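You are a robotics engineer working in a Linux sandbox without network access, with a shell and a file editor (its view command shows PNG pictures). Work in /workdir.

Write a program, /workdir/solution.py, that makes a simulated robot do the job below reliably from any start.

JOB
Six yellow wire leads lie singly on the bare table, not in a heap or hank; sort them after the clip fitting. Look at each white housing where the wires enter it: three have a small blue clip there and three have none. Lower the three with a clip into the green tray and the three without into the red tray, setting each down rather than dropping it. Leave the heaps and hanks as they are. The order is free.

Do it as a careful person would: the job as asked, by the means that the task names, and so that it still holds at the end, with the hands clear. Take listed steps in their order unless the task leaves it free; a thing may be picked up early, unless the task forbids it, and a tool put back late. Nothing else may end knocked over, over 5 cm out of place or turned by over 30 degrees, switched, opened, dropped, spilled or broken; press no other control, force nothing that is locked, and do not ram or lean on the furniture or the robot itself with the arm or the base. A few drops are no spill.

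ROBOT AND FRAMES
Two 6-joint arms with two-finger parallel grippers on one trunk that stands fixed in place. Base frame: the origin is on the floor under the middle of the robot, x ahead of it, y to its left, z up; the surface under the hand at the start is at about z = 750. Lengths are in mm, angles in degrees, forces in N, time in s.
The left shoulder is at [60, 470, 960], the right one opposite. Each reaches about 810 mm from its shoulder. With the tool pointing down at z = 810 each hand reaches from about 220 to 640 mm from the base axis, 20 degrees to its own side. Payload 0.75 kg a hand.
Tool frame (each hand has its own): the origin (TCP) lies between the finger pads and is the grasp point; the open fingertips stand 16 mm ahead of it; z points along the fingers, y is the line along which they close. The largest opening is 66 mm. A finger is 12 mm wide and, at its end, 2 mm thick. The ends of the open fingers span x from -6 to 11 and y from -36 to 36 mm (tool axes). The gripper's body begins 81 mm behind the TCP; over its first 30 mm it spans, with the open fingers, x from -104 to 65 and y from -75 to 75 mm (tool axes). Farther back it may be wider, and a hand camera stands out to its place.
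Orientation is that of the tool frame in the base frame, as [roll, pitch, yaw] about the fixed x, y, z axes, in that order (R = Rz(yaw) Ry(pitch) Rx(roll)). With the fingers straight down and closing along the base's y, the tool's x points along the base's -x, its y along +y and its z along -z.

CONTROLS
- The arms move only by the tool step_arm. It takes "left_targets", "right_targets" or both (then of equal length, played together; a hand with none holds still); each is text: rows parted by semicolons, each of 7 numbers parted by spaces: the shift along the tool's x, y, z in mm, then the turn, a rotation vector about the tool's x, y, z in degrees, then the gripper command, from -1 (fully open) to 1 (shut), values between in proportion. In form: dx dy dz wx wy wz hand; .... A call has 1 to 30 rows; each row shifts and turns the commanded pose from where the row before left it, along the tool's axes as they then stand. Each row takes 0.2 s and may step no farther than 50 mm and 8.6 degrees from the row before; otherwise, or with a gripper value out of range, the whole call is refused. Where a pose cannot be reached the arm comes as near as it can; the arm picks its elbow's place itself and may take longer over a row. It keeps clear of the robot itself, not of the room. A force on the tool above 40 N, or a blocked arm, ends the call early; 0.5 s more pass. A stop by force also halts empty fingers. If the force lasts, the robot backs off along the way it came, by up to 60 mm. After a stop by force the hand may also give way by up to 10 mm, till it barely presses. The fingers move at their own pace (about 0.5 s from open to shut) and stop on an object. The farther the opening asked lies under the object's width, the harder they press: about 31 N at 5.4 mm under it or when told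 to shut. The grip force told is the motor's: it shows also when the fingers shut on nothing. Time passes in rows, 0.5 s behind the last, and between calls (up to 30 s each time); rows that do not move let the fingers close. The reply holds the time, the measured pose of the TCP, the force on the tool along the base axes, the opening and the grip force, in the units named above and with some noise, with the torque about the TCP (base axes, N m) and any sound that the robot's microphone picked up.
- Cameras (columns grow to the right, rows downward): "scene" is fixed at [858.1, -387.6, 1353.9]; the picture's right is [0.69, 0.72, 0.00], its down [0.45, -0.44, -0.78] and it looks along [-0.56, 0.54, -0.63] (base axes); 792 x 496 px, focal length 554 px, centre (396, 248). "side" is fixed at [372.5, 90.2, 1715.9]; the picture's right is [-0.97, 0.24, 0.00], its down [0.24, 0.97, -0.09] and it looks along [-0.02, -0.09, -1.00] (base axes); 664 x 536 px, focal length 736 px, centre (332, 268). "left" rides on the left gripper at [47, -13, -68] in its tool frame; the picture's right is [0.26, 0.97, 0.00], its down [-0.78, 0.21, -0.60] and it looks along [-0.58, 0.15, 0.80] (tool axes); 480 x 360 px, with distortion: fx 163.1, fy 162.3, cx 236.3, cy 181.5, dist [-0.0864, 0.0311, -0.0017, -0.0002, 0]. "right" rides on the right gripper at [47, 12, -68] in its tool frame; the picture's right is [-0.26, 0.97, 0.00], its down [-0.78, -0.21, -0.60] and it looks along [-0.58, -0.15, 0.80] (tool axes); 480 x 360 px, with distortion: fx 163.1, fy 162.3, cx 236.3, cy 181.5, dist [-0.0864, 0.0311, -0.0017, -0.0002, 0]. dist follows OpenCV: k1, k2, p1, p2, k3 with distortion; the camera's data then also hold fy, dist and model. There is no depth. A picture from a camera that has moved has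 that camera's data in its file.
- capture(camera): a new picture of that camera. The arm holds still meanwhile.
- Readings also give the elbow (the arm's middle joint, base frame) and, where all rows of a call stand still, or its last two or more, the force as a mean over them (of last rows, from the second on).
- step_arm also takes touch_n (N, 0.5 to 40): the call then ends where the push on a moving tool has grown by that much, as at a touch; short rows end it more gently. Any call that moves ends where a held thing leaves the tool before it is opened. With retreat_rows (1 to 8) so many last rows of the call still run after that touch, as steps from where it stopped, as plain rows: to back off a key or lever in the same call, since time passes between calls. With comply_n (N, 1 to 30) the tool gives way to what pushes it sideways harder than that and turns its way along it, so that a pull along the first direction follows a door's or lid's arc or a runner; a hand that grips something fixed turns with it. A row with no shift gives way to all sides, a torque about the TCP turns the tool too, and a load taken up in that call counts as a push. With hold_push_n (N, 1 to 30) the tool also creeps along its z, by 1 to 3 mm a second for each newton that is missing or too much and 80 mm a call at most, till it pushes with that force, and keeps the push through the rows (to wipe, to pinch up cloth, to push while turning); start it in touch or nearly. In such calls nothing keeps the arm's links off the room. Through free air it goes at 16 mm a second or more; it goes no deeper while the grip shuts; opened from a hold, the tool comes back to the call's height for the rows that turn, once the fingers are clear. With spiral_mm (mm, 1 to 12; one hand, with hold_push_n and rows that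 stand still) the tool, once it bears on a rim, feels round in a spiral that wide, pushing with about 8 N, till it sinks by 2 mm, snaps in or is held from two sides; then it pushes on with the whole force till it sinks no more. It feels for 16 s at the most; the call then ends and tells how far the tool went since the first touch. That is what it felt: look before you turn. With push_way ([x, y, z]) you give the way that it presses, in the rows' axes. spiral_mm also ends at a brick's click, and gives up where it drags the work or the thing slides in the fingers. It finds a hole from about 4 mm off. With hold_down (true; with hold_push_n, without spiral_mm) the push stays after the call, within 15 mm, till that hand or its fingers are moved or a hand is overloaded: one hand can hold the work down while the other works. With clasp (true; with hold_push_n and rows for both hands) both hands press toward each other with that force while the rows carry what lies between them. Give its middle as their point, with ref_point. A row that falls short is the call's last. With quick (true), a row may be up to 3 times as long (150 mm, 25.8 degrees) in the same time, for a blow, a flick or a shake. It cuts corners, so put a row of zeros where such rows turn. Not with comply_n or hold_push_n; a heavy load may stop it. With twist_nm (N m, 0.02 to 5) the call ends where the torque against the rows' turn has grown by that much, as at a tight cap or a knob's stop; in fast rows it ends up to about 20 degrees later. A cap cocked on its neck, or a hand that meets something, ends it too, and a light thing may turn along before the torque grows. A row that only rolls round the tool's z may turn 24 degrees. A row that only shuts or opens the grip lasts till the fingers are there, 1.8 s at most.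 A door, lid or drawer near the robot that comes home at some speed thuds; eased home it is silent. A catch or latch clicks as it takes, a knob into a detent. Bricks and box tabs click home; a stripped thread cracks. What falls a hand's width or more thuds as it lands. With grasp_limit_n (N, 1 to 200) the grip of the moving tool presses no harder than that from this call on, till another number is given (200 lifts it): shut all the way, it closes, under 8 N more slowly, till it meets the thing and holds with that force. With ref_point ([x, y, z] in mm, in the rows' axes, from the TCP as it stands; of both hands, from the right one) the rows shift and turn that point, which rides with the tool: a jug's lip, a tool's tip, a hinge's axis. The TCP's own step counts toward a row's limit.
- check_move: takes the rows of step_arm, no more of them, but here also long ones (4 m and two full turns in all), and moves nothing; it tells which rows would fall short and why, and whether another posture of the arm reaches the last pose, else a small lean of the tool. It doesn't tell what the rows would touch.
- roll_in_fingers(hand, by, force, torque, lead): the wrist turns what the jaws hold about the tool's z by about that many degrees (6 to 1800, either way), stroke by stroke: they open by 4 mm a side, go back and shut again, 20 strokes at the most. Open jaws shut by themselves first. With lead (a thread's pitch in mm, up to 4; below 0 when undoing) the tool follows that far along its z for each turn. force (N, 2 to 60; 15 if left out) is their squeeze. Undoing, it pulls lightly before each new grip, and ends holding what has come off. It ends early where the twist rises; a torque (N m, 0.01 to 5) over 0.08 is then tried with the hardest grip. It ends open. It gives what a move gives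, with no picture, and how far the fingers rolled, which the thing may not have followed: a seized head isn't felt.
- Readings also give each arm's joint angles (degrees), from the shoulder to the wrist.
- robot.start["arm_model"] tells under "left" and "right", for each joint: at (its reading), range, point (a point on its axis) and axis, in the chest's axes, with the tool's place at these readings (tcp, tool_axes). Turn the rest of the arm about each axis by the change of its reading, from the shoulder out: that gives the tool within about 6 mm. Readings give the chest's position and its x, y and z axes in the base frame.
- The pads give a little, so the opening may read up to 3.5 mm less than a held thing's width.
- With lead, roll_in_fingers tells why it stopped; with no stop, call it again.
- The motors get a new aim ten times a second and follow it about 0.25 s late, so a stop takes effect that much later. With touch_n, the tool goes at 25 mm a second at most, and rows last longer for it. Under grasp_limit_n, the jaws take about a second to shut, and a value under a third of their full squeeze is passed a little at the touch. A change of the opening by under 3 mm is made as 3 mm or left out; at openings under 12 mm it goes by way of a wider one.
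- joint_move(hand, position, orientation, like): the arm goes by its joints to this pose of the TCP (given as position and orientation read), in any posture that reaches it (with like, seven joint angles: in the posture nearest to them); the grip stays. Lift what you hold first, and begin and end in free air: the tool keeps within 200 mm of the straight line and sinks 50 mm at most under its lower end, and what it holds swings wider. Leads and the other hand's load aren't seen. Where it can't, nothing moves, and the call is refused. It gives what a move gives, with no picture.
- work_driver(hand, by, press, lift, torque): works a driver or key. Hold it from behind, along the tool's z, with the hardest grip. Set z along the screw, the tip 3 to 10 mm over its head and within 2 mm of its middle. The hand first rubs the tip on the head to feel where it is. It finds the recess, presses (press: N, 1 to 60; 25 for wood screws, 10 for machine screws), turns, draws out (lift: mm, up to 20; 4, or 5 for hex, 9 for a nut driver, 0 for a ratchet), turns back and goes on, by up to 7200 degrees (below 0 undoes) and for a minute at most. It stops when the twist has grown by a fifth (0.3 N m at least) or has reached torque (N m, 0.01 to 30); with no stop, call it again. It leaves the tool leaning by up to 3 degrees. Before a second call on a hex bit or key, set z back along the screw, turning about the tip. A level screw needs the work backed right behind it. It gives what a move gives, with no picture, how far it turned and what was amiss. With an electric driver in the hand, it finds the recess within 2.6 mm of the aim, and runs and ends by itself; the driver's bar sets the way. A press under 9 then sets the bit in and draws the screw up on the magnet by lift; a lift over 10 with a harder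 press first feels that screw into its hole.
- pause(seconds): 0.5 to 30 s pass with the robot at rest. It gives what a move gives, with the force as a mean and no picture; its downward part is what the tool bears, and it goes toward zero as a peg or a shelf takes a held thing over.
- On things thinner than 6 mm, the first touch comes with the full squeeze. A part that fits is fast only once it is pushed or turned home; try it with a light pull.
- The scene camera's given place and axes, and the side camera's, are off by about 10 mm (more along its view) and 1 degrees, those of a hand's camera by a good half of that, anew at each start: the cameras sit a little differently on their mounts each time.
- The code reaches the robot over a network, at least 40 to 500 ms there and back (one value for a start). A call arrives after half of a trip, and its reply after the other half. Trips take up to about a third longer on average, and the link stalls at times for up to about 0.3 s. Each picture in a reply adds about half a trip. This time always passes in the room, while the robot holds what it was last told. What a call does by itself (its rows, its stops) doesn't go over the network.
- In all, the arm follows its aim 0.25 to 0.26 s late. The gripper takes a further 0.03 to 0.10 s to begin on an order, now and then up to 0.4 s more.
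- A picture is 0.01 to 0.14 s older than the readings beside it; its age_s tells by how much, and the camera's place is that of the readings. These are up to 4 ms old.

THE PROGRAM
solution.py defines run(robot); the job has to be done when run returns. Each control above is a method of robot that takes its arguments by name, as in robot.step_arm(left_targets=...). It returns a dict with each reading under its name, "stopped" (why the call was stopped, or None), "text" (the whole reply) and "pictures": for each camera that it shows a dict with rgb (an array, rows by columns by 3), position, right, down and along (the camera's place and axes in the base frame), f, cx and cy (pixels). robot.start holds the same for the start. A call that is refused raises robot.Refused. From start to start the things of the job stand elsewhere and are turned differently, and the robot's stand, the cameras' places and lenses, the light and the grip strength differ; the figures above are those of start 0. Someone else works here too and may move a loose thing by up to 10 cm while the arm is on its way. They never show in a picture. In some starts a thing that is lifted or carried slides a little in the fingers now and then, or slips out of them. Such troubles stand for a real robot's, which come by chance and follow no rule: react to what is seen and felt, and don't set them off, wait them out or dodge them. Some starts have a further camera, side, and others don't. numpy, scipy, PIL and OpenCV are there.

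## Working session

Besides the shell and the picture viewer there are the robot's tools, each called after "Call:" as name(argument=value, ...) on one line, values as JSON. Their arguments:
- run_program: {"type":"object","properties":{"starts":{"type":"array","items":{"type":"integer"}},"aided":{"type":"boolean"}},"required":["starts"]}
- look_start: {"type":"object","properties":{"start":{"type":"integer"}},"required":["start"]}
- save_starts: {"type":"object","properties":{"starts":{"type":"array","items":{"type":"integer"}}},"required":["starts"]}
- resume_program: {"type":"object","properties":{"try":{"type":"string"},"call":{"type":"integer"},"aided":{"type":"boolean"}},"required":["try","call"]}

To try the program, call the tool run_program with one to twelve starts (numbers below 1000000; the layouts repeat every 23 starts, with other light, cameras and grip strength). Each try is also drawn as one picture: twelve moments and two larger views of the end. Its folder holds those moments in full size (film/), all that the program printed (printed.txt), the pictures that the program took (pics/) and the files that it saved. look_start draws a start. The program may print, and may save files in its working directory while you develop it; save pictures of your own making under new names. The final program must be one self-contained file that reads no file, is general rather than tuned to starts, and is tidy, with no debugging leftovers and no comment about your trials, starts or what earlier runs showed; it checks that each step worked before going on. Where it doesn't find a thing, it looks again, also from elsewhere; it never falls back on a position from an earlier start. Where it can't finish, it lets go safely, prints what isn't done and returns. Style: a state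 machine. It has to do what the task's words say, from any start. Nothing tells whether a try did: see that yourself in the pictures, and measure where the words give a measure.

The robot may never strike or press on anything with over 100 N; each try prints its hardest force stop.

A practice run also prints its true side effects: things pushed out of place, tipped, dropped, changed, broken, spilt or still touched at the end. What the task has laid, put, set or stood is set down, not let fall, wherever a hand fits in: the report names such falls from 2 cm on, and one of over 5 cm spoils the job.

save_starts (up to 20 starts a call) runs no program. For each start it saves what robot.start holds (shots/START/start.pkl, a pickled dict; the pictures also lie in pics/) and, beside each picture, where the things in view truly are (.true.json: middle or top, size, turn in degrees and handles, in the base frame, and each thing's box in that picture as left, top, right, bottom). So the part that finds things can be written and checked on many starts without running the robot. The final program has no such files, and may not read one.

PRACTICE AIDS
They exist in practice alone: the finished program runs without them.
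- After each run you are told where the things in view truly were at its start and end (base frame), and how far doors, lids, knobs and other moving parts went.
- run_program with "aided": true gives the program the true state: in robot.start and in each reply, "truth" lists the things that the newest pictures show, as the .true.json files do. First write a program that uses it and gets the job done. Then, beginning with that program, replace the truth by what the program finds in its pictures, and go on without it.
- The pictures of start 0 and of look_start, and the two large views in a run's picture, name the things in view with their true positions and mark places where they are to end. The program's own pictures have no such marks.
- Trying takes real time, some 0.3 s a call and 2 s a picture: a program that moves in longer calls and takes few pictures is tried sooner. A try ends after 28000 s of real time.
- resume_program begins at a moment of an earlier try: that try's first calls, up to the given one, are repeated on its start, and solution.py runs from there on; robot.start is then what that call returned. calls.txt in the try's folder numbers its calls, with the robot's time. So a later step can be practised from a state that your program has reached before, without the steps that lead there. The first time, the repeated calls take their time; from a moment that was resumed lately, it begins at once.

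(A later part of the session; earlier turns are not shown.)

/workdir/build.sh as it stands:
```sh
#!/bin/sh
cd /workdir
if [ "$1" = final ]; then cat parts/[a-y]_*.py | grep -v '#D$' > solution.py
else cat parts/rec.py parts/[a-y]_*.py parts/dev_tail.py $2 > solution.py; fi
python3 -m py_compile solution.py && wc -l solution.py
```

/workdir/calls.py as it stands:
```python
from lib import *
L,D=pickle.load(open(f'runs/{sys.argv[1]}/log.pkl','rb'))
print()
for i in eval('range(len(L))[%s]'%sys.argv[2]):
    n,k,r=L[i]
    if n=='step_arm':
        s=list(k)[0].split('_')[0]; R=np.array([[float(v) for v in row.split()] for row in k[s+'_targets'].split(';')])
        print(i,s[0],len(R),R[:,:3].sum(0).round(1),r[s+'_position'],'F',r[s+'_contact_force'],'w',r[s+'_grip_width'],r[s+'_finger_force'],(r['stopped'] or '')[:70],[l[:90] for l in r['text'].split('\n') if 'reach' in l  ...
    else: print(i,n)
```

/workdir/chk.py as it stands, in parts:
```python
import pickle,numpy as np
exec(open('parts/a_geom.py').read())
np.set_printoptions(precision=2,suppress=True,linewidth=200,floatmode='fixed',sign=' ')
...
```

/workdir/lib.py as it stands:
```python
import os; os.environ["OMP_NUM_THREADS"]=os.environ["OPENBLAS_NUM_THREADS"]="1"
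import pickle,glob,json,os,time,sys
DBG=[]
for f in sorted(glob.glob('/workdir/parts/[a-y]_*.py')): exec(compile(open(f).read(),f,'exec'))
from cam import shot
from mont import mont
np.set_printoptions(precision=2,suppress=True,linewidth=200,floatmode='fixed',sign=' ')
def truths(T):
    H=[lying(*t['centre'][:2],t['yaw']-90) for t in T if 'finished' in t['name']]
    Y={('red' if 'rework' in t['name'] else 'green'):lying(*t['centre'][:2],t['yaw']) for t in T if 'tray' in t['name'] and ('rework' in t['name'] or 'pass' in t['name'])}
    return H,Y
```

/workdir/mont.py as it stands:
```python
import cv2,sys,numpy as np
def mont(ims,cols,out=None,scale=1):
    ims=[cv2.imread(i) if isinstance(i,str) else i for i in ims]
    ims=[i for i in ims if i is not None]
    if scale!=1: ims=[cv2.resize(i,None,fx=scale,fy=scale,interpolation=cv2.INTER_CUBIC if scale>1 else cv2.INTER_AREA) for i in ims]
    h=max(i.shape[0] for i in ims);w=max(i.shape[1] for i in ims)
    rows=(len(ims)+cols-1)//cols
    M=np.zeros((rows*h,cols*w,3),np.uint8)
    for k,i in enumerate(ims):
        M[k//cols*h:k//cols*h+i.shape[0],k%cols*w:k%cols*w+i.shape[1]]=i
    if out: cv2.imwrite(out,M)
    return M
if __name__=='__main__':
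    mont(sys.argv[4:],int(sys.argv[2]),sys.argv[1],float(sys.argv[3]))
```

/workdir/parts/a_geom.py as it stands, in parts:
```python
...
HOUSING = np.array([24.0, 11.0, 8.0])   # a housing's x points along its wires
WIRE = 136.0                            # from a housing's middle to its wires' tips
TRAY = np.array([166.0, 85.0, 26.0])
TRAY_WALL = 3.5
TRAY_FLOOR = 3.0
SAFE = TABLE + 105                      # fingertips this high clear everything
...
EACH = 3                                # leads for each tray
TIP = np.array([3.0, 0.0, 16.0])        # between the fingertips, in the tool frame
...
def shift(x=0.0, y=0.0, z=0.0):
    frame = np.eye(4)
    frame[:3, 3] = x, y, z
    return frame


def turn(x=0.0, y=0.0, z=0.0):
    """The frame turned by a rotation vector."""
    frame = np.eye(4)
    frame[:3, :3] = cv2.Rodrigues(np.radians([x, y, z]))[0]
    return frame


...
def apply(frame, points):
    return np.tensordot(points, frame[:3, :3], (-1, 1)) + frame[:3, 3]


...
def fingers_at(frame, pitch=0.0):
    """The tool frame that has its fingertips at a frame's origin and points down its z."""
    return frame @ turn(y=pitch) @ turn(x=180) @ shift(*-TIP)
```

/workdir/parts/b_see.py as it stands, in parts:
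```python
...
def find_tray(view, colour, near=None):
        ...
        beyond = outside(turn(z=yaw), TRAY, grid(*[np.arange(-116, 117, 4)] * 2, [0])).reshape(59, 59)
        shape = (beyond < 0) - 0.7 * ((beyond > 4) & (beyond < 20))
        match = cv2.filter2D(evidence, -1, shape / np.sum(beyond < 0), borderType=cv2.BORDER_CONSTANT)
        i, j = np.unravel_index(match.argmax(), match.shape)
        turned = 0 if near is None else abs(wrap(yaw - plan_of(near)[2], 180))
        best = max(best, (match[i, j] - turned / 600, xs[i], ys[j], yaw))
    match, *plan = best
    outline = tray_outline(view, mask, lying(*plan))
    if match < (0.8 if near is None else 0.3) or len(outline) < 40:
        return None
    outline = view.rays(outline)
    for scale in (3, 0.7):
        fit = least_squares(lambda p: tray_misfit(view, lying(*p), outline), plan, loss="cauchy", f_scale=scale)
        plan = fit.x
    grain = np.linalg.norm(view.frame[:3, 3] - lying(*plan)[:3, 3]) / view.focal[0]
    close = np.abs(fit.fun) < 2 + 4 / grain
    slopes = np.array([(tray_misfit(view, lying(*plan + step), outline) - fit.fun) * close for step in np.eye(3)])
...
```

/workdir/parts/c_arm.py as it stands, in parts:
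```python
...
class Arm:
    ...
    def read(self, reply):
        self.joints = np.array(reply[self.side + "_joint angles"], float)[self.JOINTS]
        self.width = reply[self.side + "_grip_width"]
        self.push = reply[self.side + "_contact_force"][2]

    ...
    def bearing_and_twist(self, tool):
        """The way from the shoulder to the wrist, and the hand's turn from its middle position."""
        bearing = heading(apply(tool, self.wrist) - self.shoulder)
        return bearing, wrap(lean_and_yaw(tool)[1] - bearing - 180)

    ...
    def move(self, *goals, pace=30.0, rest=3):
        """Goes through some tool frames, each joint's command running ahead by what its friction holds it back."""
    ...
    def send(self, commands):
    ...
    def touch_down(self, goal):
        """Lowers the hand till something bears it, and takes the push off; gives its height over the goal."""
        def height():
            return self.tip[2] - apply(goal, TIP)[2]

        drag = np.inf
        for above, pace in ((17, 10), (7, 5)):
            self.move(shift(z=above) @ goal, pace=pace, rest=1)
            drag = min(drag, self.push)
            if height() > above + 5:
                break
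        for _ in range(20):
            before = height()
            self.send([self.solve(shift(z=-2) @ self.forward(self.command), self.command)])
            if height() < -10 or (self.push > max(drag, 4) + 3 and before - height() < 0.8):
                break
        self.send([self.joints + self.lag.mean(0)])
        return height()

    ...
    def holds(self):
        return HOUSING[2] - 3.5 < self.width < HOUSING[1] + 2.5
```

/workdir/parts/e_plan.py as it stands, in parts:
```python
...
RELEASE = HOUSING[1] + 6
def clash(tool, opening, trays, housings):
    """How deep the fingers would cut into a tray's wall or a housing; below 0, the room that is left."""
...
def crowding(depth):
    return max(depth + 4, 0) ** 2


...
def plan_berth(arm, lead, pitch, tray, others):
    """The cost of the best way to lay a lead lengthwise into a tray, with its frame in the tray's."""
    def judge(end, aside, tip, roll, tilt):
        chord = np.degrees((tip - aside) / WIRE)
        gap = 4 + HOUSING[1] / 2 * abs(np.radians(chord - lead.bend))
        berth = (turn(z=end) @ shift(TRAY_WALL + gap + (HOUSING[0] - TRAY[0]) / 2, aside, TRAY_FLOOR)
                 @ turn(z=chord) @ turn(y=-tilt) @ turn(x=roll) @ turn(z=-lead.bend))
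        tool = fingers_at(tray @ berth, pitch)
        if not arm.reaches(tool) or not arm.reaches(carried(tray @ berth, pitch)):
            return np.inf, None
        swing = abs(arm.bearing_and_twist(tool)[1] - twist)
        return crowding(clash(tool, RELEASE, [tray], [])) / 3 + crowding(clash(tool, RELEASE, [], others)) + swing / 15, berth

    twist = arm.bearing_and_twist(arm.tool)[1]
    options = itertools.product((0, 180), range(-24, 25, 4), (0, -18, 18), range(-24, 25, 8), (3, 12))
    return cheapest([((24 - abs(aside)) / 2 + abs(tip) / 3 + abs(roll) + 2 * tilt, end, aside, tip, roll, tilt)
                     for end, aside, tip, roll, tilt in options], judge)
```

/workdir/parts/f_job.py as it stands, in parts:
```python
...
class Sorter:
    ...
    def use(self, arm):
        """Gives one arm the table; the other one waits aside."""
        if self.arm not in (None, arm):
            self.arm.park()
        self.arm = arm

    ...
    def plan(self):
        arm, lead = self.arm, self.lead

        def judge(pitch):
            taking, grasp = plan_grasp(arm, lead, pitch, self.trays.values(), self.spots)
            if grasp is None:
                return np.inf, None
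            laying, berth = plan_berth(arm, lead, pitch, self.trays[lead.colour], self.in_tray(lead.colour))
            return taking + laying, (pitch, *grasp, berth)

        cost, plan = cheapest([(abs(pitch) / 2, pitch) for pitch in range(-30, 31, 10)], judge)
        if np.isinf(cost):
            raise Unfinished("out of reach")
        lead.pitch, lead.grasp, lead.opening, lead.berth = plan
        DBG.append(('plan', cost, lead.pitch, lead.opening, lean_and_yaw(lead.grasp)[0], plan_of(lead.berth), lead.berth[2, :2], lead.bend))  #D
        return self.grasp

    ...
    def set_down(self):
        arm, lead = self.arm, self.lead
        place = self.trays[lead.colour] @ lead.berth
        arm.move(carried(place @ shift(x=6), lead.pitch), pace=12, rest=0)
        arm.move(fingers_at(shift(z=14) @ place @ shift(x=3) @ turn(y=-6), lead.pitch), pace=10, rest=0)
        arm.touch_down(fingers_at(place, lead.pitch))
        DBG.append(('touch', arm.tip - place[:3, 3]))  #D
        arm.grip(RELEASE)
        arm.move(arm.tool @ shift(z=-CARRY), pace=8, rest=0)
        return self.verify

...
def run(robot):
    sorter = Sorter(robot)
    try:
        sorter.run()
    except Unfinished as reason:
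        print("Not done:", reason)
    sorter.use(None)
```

View /workdir/v/m.png

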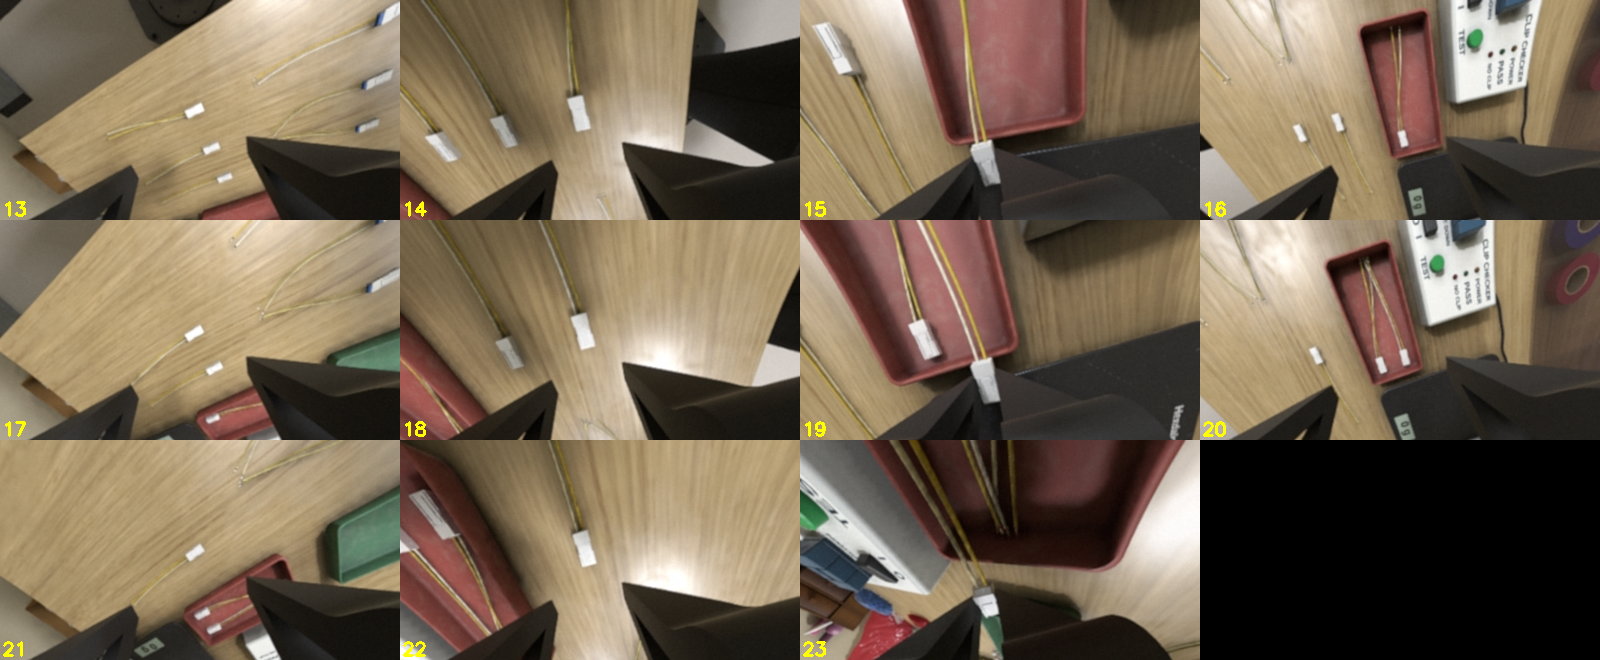

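```bash
cd /workdir && python3 calls.py 015_start0 49:60;python3 calls.py 015_start0 83:94; cat > mv.py <<'E'
from lib import *
np.set_printoptions(precision=1)
for d in sys.argv[2:]:
    L,D=pickle.load(open(f'runs/{d}/log.pkl','rb'))
    for e in D:
        if e[0]=='state':
            st=e[1]
            if st in sys.argv[1]: print('\n',st,end=' ')
        if e[0]=='move' and st in sys.argv[1]: print(apply(e[3],TIP)-apply(e[2],TIP),end=' ')
        if e[0]=='touch' and st in sys.argv[1]: print('T',e[1],end=' ')
E
python3 mv.py grasp,set_down 015_start0
```

```text
49 r 4 [41.10 -0.50  4.80] [533.5, -132.7, 805.2] F [-22.2, -13.7, 1.4] w 9.9 30.7  []
50 r 3 [-7.50  0.80 22.90] [535.9, -136.8, 781.9] F [-21.4, -13.5, 3.8] w 9.9 31.1  []
51 r 4 [-1.40  0.00 -4.30] [535.7, -138.8, 784.9] F [-24.4, -16.6, 1.2] w 9.9 30.7  []
52 r 3 [-1.90 -1.60 11.90] [536.1, -137.9, 775.5] F [-6.7, -3.5, 5.0] w 9.9 31.0  []
53 r 1 [-0.10 -0.10  2.00] [536.7, -137.3, 774.7] F [5.5, 5.1, 4.8] w 9.9 31.5  []
54 r 1 [-0.10 -0.10  2.00] [535.7, -137.9, 771.5] F [-5.0, -3.1, 5.0] w 9.9 31.1  []
55 r 1 [-0.10 -0.10  2.00] [535.7, -138.1, 769.6] F [-7.4, -5.1, 5.3] w 9.9 31.2  []
56 r 1 [-0.10 -0.10  2.00] [536.9, -137.3, 769.6] F [5.2, 3.7, 6.6] w 9.9 31.2  []
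57 r 1 [-0.10 -0.10  2.00] [537.1, -137.1, 769.5] F [1.3, 1.1, 8.2] w 9.9 31.2  []
58 r 1 [  4.10   5.70 -14.40] [537.9, -135.7, 771.3] F [-18.9, -13.3, -0.1] w 9.9 30.7  []
59 r 2 [ 0.00  0.00  0.00] [538.1, -135.9, 772.4] F [-17.9, -12.8, 1.1] w 17.1 0.0  []

83 r 11 [-32.80  25.00   2.90] [569.7, -172.3, 800.3] F [-18.9, -9.1, 2.4] w 9.9 30.6  []
84 capture
85 r 4 [39.70 -1.40  3.90] [567.4, -134.7, 803.7] F [-23.4, -14.2, 2.6] w 9.9 30.8  []
86 r 3 [-6.00 -1.10 21.80] [570.9, -135.4, 782.5] F [-22.9, -15.3, 1.6] w 9.9 30.9  []
87 r 4 [-2.30 -0.90 -3.80] [569.2, -139.0, 785.8] F [-23.5, -16.9, 1.9] w 9.9 30.8  []
88 r 4 [ 1.50  0.00  9.80] [570.5, -137.3, 776.3] F [-23.2, -17.1, 5.0] w 9.9 31.7  []
89 r 1 [-0.10 -0.30  2.00] [571.2, -136.6, 776.1] F [-14.1, -9.5, 4.6] w 9.9 31.2  []
90 r 1 [-0.10 -0.30  2.00] [571.2, -136.6, 773.6] F [-18.0, -13.2, 5.7] w 9.9 30.9  []
91 r 1 [-0.10 -0.30  2.00] [571.6, -136.2, 773.5] F [-12.9, -9.1, 6.5] w 9.9 31.0  []
92 r 1 [-0.10 -0.30  2.00] [572.6, -135.2, 773.3] F [-3.8, -1.5, 6.4] w 9.9 30.5  []
93 r 1 [-0.10 -0.30  2.00] [572.9, -135.0, 773.2] F [-7.4, -5.9, 7.4] w 9.9 30.8  []

 grasp [-1.1  1.4 -1.1] [-0.1  0.9  1.6] [-0.9 -1.7 -1.6] T [ 0.3 -1.5  0.4] [ 0.7  0.2  2.0] [ 1.7 -1.2 -0.0] 
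 set_down [-1.5  3.4  0.9] [ 0.5  1.2  0.3] [-0.2  0.4 -0.4] [ 0.2  1.1  0.6] T [ 2.2  3.7  3.8] [-1.3  0.5 -3.5] 
 grasp [ 1.4  0.7 -0.4] [ 0.1 -0.8  0.5] [-0.3 -0.4 -1.1] T [ 0.2 -0.3  0.5] [ 0.2 -0.3 -1.0] [-1.3 -1.9  0.6] 
 set_down [-2.3  0.7 -1.6] [ 1.7  1.5  1.0] [-0.6 -1.1  0.2] [ 0.7  1.1  1.2] T [ 3.4  3.3  6.2] [-1.4 -1.6 -4.3] 
 grasp [-0.7 -0.5  0.2] [-0.1 -1.8  2.0] [-0.4 -0.6  0.5] T [-0.3 -0.5  3.6] [ 1.3 -1.0  1.2] [-2.0 -1.9 -2.0] 
```

```bash
cd /workdir && python3 - <<'E'
s=open('parts/b_see.py').read()
s=s.replace("(0.8 if near is None else 0.3)","(0.8 if near is None else 0.15)")
open('parts/b_see.py','w').write(s)
s=open('parts/a_geom.py').read()
s=s.replace("TRAY_WALL = 3.5","TRAY_WALL = 4.0").replace("TRAY_FLOOR = 3.0","TRAY_FLOOR = 4.0")
open('parts/a_geom.py','w').write(s)
s=open('parts/c_arm.py').read()
s=s.replace("self.send([self.joints + self.lag.mean(0)])","self.send([self.joints + 0.3 * (self.command - self.joints)])")
open('parts/c_arm.py','w').write(s)
s=open('parts/e_plan.py').read()
s=s.replace("crowding(clash(tool, RELEASE, [tray], [])) / 3 + crowding(clash(tool, RELEASE, [], others)) + swing / 15","crowding(clash(tool, HOUSING[1] + 2, [tray], others)) / 2 + swing / 20")
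s=s.replace("range(-24, 25, 4), (0, -18, 18), range(-24, 25, 8), (3, 12)","range(-24, 25, 3), (0, -18, 18), range(-24, 25, 6), (3, 12)").replace("(24 - abs(aside)) / 2 + abs(tip) / 3 + abs(roll) + 2 * tilt","spread * (24 - abs(aside)) + abs(tip) / 3 + abs(roll) + 2 * tilt")
s=s.replace("    twist = arm.bearing_and_twist(arm.tool)[1]\n","    twist = arm.bearing_and_twist(arm.tool)[1]\n    spread = 1.5 * (len(others) < EACH - 1)   # the first ones leave room between them\n")
s=s.replace("chord = np.degrees((tip - aside) / WIRE)","chord = np.degrees((tip - 0.6 * aside) / WIRE)")
open('parts/e_plan.py','w').write(s)
s=open('parts/f_job.py').read()
s=s.replace("(abs(pitch) / 2, pitch)","(pitch ** 2 / 20, pitch)")
s=s.replace("        arm.move(fingers_at(shift(z=14) @ place @ shift(x=3) @ turn(y=-6), lead.pitch), pace=10, rest=0)\n","        arm.move(fingers_at(shift(z=19) @ place @ shift(x=4) @ turn(y=-3), lead.pitch), pace=10, rest=0)\n")
s=s.replace("    sorter.use(None)\n","    sorter.arm.holds() or sorter.use(None)\n")
open('parts/f_job.py','w').write(s)
s=open('parts/c_arm.py').read()
s=s.replace("((17, 10), (7, 5))","((14, 8), (6, 4))")
open('parts/c_arm.py','w').write(s)
E
./build.sh
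```

```text
1014 solution.py
```

Call:
run_program(starts=[1,4,5,21], aided=true)

```text
start 1: the program ran to its end; ended at 408 s after 222 calls; force stops 0; side effects: none; picture: runs/016_start1/film.png
truly, at the start (base frame, mm): finished wire lead middle [400.0, 132.0, 754.0], turned 0.0 degrees; pass tray middle [518.0, 126.0, 763.0], turned 34.0 degrees; finished wire lead middle [400.0, -88.0, 754.0], turned 0.0 degrees; rework tray middle [475.0, -72.0, 763.0], turned 83.0 degrees; finished wire lead middle [340.0, 132.0, 754.0], turned 0.0 degrees; finished wire lead middle [340.0, -88.0, 754.0], turned 0.0 degrees; finished wire lead middle [280.0, 132.0, 754.0], turned 0.0 degrees; finished wire lead middle [280.0, -88.0, 754.0], turned 0.0 degrees; checker test key middle [588.0, -35.0, 794.0], slid to -0.0 (shut 0.0, open 3.0); checker power switch middle [588.0, 3.0, 791.0], turned to -12.0 degrees (shut -12.0, open 12.0); parts scale tare button middle [489.0, -314.0, 769.0], slid to -0.0 (shut 0.0, open 2.0)
truly, at the end (base frame, mm): finished wire lead middle [574.0, 155.0, 760.0], turned -44.0 degrees; pass tray middle [517.0, 123.0, 763.0], turned 33.0 degrees; finished wire lead middle [469.0, -128.0, 758.0], turned 170.0 degrees; rework tray middle [479.0, -68.0, 763.0], turned 83.0 degrees; finished wire lead middle [474.0, 79.0, 758.0], turned 119.0 degrees; finished wire lead middle [488.0, -129.0, 758.0], turned 170.0 degrees; finished wire lead middle [453.0, 113.0, 761.0], turned 118.0 degrees; finished wire lead middle [453.0, -125.0, 758.0], turned 175.0 degrees; parts scale tare button middle [489.0, -314.0, 769.0], slid to -0.0 (shut 0.0, open 2.0); flexible wire lead middle [575.0, 310.0, 783.0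], turned 122.0 degrees; banded lead hank middle [611.0, 342.0, 769.0], turned -90.0 degrees; parts scale middle [575.0, -259.0, 759.0], turned -90.0 degrees; flexible wire lead middle [601.0, 310.0, 775.0], turned 135.0 degrees; retainer clip middle [626.0, 477.0, 771.0], turned 53.0 degrees
truly, parts that move: checker test key slides from 0 (shut) to 3 (open) mm: -0 at the start, -0 to -0 on the way, -0 at the end; checker power switch turns from -12 (shut) to 12 (open) degrees: -12 at the start, -12 to -12 on the way, -12 at the end; parts scale tare button slides from 0 (shut) to 2 (open) mm: -0 at the start, -0 to -0 on the way, -0 at the end

start 4: the program ran to its end; ended at 296 s after 174 calls; force stops 0; side effects: lead done is still touched; picture: runs/016_start4/film.png
truly, at the start (base frame, mm): finished wire lead middle [350.0, 132.0, 754.0], turned 0.0 degrees; pass tray middle [481.0, 141.0, 763.0], turned 169.0 degrees; finished wire lead middle [350.0, -88.0, 754.0], turned 0.0 degrees; rework tray middle [420.0, -61.0, 763.0], turned -97.0 degrees; finished wire lead middle [290.0, 132.0, 754.0], turned 0.0 degrees; finished wire lead middle [290.0, -88.0, 754.0], turned 0.0 degrees; finished wire lead middle [230.0, 132.0, 754.0], turned 0.0 degrees; finished wire lead middle [230.0, -88.0, 754.0], turned 0.0 degrees; checker power switch middle [538.0, 3.0, 791.0], turned to -12.0 degrees (shut -12.0, open 12.0); flexible wire lead middle [525.0, 310.0, 783.0], turned 122.0 degrees; checker test key middle [538.0, -35.0, 794.0], slid to -0.0 (shut 0.0, open 3.0); flexible wire lead middle [551.0, 310.0, 775.0], turned 135.0 degrees; banded lead hank middle [561.0, 342.0, 769.0], turned -90.0 degrees; clip checker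 middle [565.0, -35.0, 778.0], turned -90.0 degrees; parts scale tare button middle [439.0, -314.0, 769.0], slid to -0.0 (shut 0.0, open 2.0); parts scale middle [525.0, -259.0, 759.0], turned -90.0 degrees
truly, at the end (base frame, mm): finished wire lead middle [350.0, 132.0, 754.0], turned 0.0 degrees; pass tray middle [482.0, 143.0, 763.0], turned 168.0 degrees; finished wire lead middle [411.0, -120.0, 758.0], turned 169.0 degrees; rework tray middle [419.0, -57.0, 763.0], turned -97.0 degrees; finished wire lead middle [388.0, 146.0, 793.0], turned 77.0 degrees; finished wire lead middle [436.0, -119.0, 758.0], turned 173.0 degrees; finished wire lead middle [426.0, 172.0, 758.0], turned 76.0 degrees; finished wire lead middle [379.0, -113.0, 758.0], turned 170.0 degrees; retainer clip middle [397.0, 144.0, 797.0], turned 77.0 degrees; retainer clip middle [436.0, 170.0, 759.0], turned 76.0 degrees; checker power switch middle [538.0, 3.0, 791.0], turned to -12.0 degrees (shut -12.0, open 12.0); flexible wire lead middle [525.0, 310.0, 783.0], turned 122.0 degrees; flexible wire lead middle [551.0, 310.0, 775.0], turned 135.0 degrees; checker test key middle [538.0, -35.0, 794.0], slid to -0.0 (shut 0.0, open 3.0); banded lead hank middle [561.0, 342.0, 769.0], turned -90.0 degrees; clip checker middle [565.0, -35.0, 778.0], turned -90.0 degrees
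truly, parts that move: checker power switch turns from -12 (shut) to 12 (open) degrees: -12 at the start, -12 to -12 on the way, -12 at the end; checker test key slides from 0 (shut) to 3 (open) mm: -0 at the start, -0 to -0 on the way, -0 at the end; parts scale tare button slides from 0 (shut) to 2 (open) mm: -0 at the start, -0 to -0 on the way, -0 at the end
Not done: tray lost

start 5: the program ran to its end; ended at 174 s after 86 calls; force stops 0; side effects: lead done is still touched; picture: runs/016_start5/film.png
truly, at the start (base frame, mm): finished wire lead middle [450.0, 182.0, 754.0], turned 0.0 degrees; pass tray middle [598.0, 155.0, 763.0], turned 177.0 degrees; finished wire lead middle [450.0, -38.0, 754.0], turned 0.0 degrees; rework tray middle [538.0, -4.0, 763.0], turned -87.0 degrees; finished wire lead middle [390.0, 182.0, 754.0], turned 0.0 degrees; finished wire lead middle [390.0, -38.0, 754.0], turned 0.0 degrees; finished wire lead middle [330.0, 182.0, 754.0], turned 0.0 degrees; finished wire lead middle [330.0, -38.0, 754.0], turned 0.0 degrees; checker power switch middle [638.0, 53.0, 791.0], turned to -12.0 degrees (shut -12.0, open 12.0); checker test key middle [638.0, 15.0, 794.0], slid to -0.0 (shut 0.0, open 3.0)
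truly, at the end (base frame, mm): finished wire lead middle [450.0, 182.0, 754.0], turned 0.0 degrees; pass tray middle [598.0, 155.0, 763.0], turned 177.0 degrees; finished wire lead middle [450.0, -38.0, 754.0], turned 0.0 degrees; rework tray middle [534.0, -4.0, 763.0], turned -86.0 degrees; finished wire lead middle [390.0, 182.0, 754.0], turned 0.0 degrees; finished wire lead middle [558.0, -102.0, 788.0], turned 173.0 degrees; finished wire lead middle [330.0, 182.0, 754.0], turned 0.0 degrees; finished wire lead middle [530.0, -66.0, 758.0], turned -177.0 degrees; parts scale middle [625.0, -209.0, 759.0], turned -90.0 degrees; checker test key middle [638.0, 15.0, 794.0], slid to -0.0 (shut 0.0, open 3.0); parts scale tare button middle [539.0, -264.0, 769.0], slid to -0.0 (shut 0.0, open 2.0); clip checker middle [665.0, 15.0, 778.0], turned -90.0 degrees; checker power switch middle [638.0, 53.0, 791.0], turned to -12.0 degrees (shut -12.0, open 12.0); insulating tape roll middle [855.0, -57.0, 763.0], turned -90.0 degrees; checker cord middle [852.0, -205.0, 760.0]; insulating tape roll middle [850.0, 10.0, 763.0], turned -90.0 degrees
truly, parts that move: checker power switch turns from -12 (shut) to 12 (open) degrees: -12 at the start, -12 to -12 on the way, -12 at the end; checker test key slides from 0 (shut) to 3 (open) mm: -0 at the start, -0 to -0 on the way, -0 at the end; parts scale tare button slides from 0 (shut) to 2 (open) mm: -0 at the start, -0 to -0 on the way, -0 at the end
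Not done: tray lost

start 21: the program ran to its end; ended at 144 s after 80 calls; force stops 0; side effects: lead done is still touched; picture: runs/016_start21/film.png
truly, at the start (base frame, mm): finished wire lead middle [450.0, 182.0, 754.0], turned 0.0 degrees; pass tray middle [568.0, 209.0, 763.0], turned -152.0 degrees; finished wire lead middle [450.0, -38.0, 754.0], turned 0.0 degrees; rework tray middle [553.0, -27.0, 763.0], turned -90.0 degrees; finished wire lead middle [390.0, 182.0, 754.0], turned 0.0 degrees; finished wire lead middle [390.0, -38.0, 754.0], turned 0.0 degrees; finished wire lead middle [330.0, 182.0, 754.0], turned 0.0 degrees; finished wire lead middle [330.0, -38.0, 754.0], turned 0.0 degrees; flexible wire lead middle [625.0, 359.0, 783.0], turned 122.0 degrees; checker power switch middle [638.0, 53.0, 791.0], turned to -12.0 degrees (shut -12.0, open 12.0); flexible wire lead middle [651.0, 360.0, 775.0], turned 135.0 degrees; banded lead hank middle [661.0, 392.0, 769.0], turned -90.0 degrees; checker test key middle [638.0, 15.0, 794.0], slid to -0.0 (shut 0.0, open 3.0); parts scale tare button middle [539.0, -264.0, 769.0], slid to -0.0 (shut 0.0, open 2.0); clip checker middle [665.0, 15.0, 778.0], turned -90.0 degrees
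truly, at the end (base frame, mm): finished wire lead middle [450.0, 182.0, 754.0], turned 0.0 degrees; pass tray middle [568.0, 209.0, 763.0], turned -152.0 degrees; finished wire lead middle [450.0, -38.0, 754.0], turned 0.0 degrees; rework tray middle [549.0, -27.0, 763.0], turned -90.0 degrees; finished wire lead middle [390.0, 182.0, 754.0], turned 0.0 degrees; finished wire lead middle [569.0, -124.0, 789.0], turned 177.0 degrees; finished wire lead middle [330.0, 182.0, 754.0], turned 0.0 degrees; finished wire lead middle [529.0, -87.0, 758.0], turned -177.0 degrees; parts scale middle [625.0, -209.0, 759.0], turned -90.0 degrees; parts scale tare button middle [539.0, -264.0, 769.0], slid to -0.0 (shut 0.0, open 2.0); checker test key middle [638.0, 15.0, 794.0], slid to -0.0 (shut 0.0, open 3.0); clip checker middle [665.0, 15.0, 778.0], turned -90.0 degrees; checker power switch middle [638.0, 53.0, 791.0], turned to -12.0 degrees (shut -12.0, open 12.0); checker cord middle [852.0, -205.0, 760.0]; insulating tape roll middle [855.0, -57.0, 763.0], turned -90.0 degrees; insulating tape roll middle [850.0, 10.0, 763.0], turned -90.0 degrees
truly, parts that move: checker power switch turns from -12 (shut) to 12 (open) degrees: -12 at the start, -12 to -12 on the way, -12 at the end; checker test key slides from 0 (shut) to 3 (open) mm: -0 at the start, -0 to -0 on the way, -0 at the end; parts scale tare button slides from 0 (shut) to 2 (open) mm: -0 at the start, -0 to -0 on the way, -0 at the end
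Not done: tray lost
```

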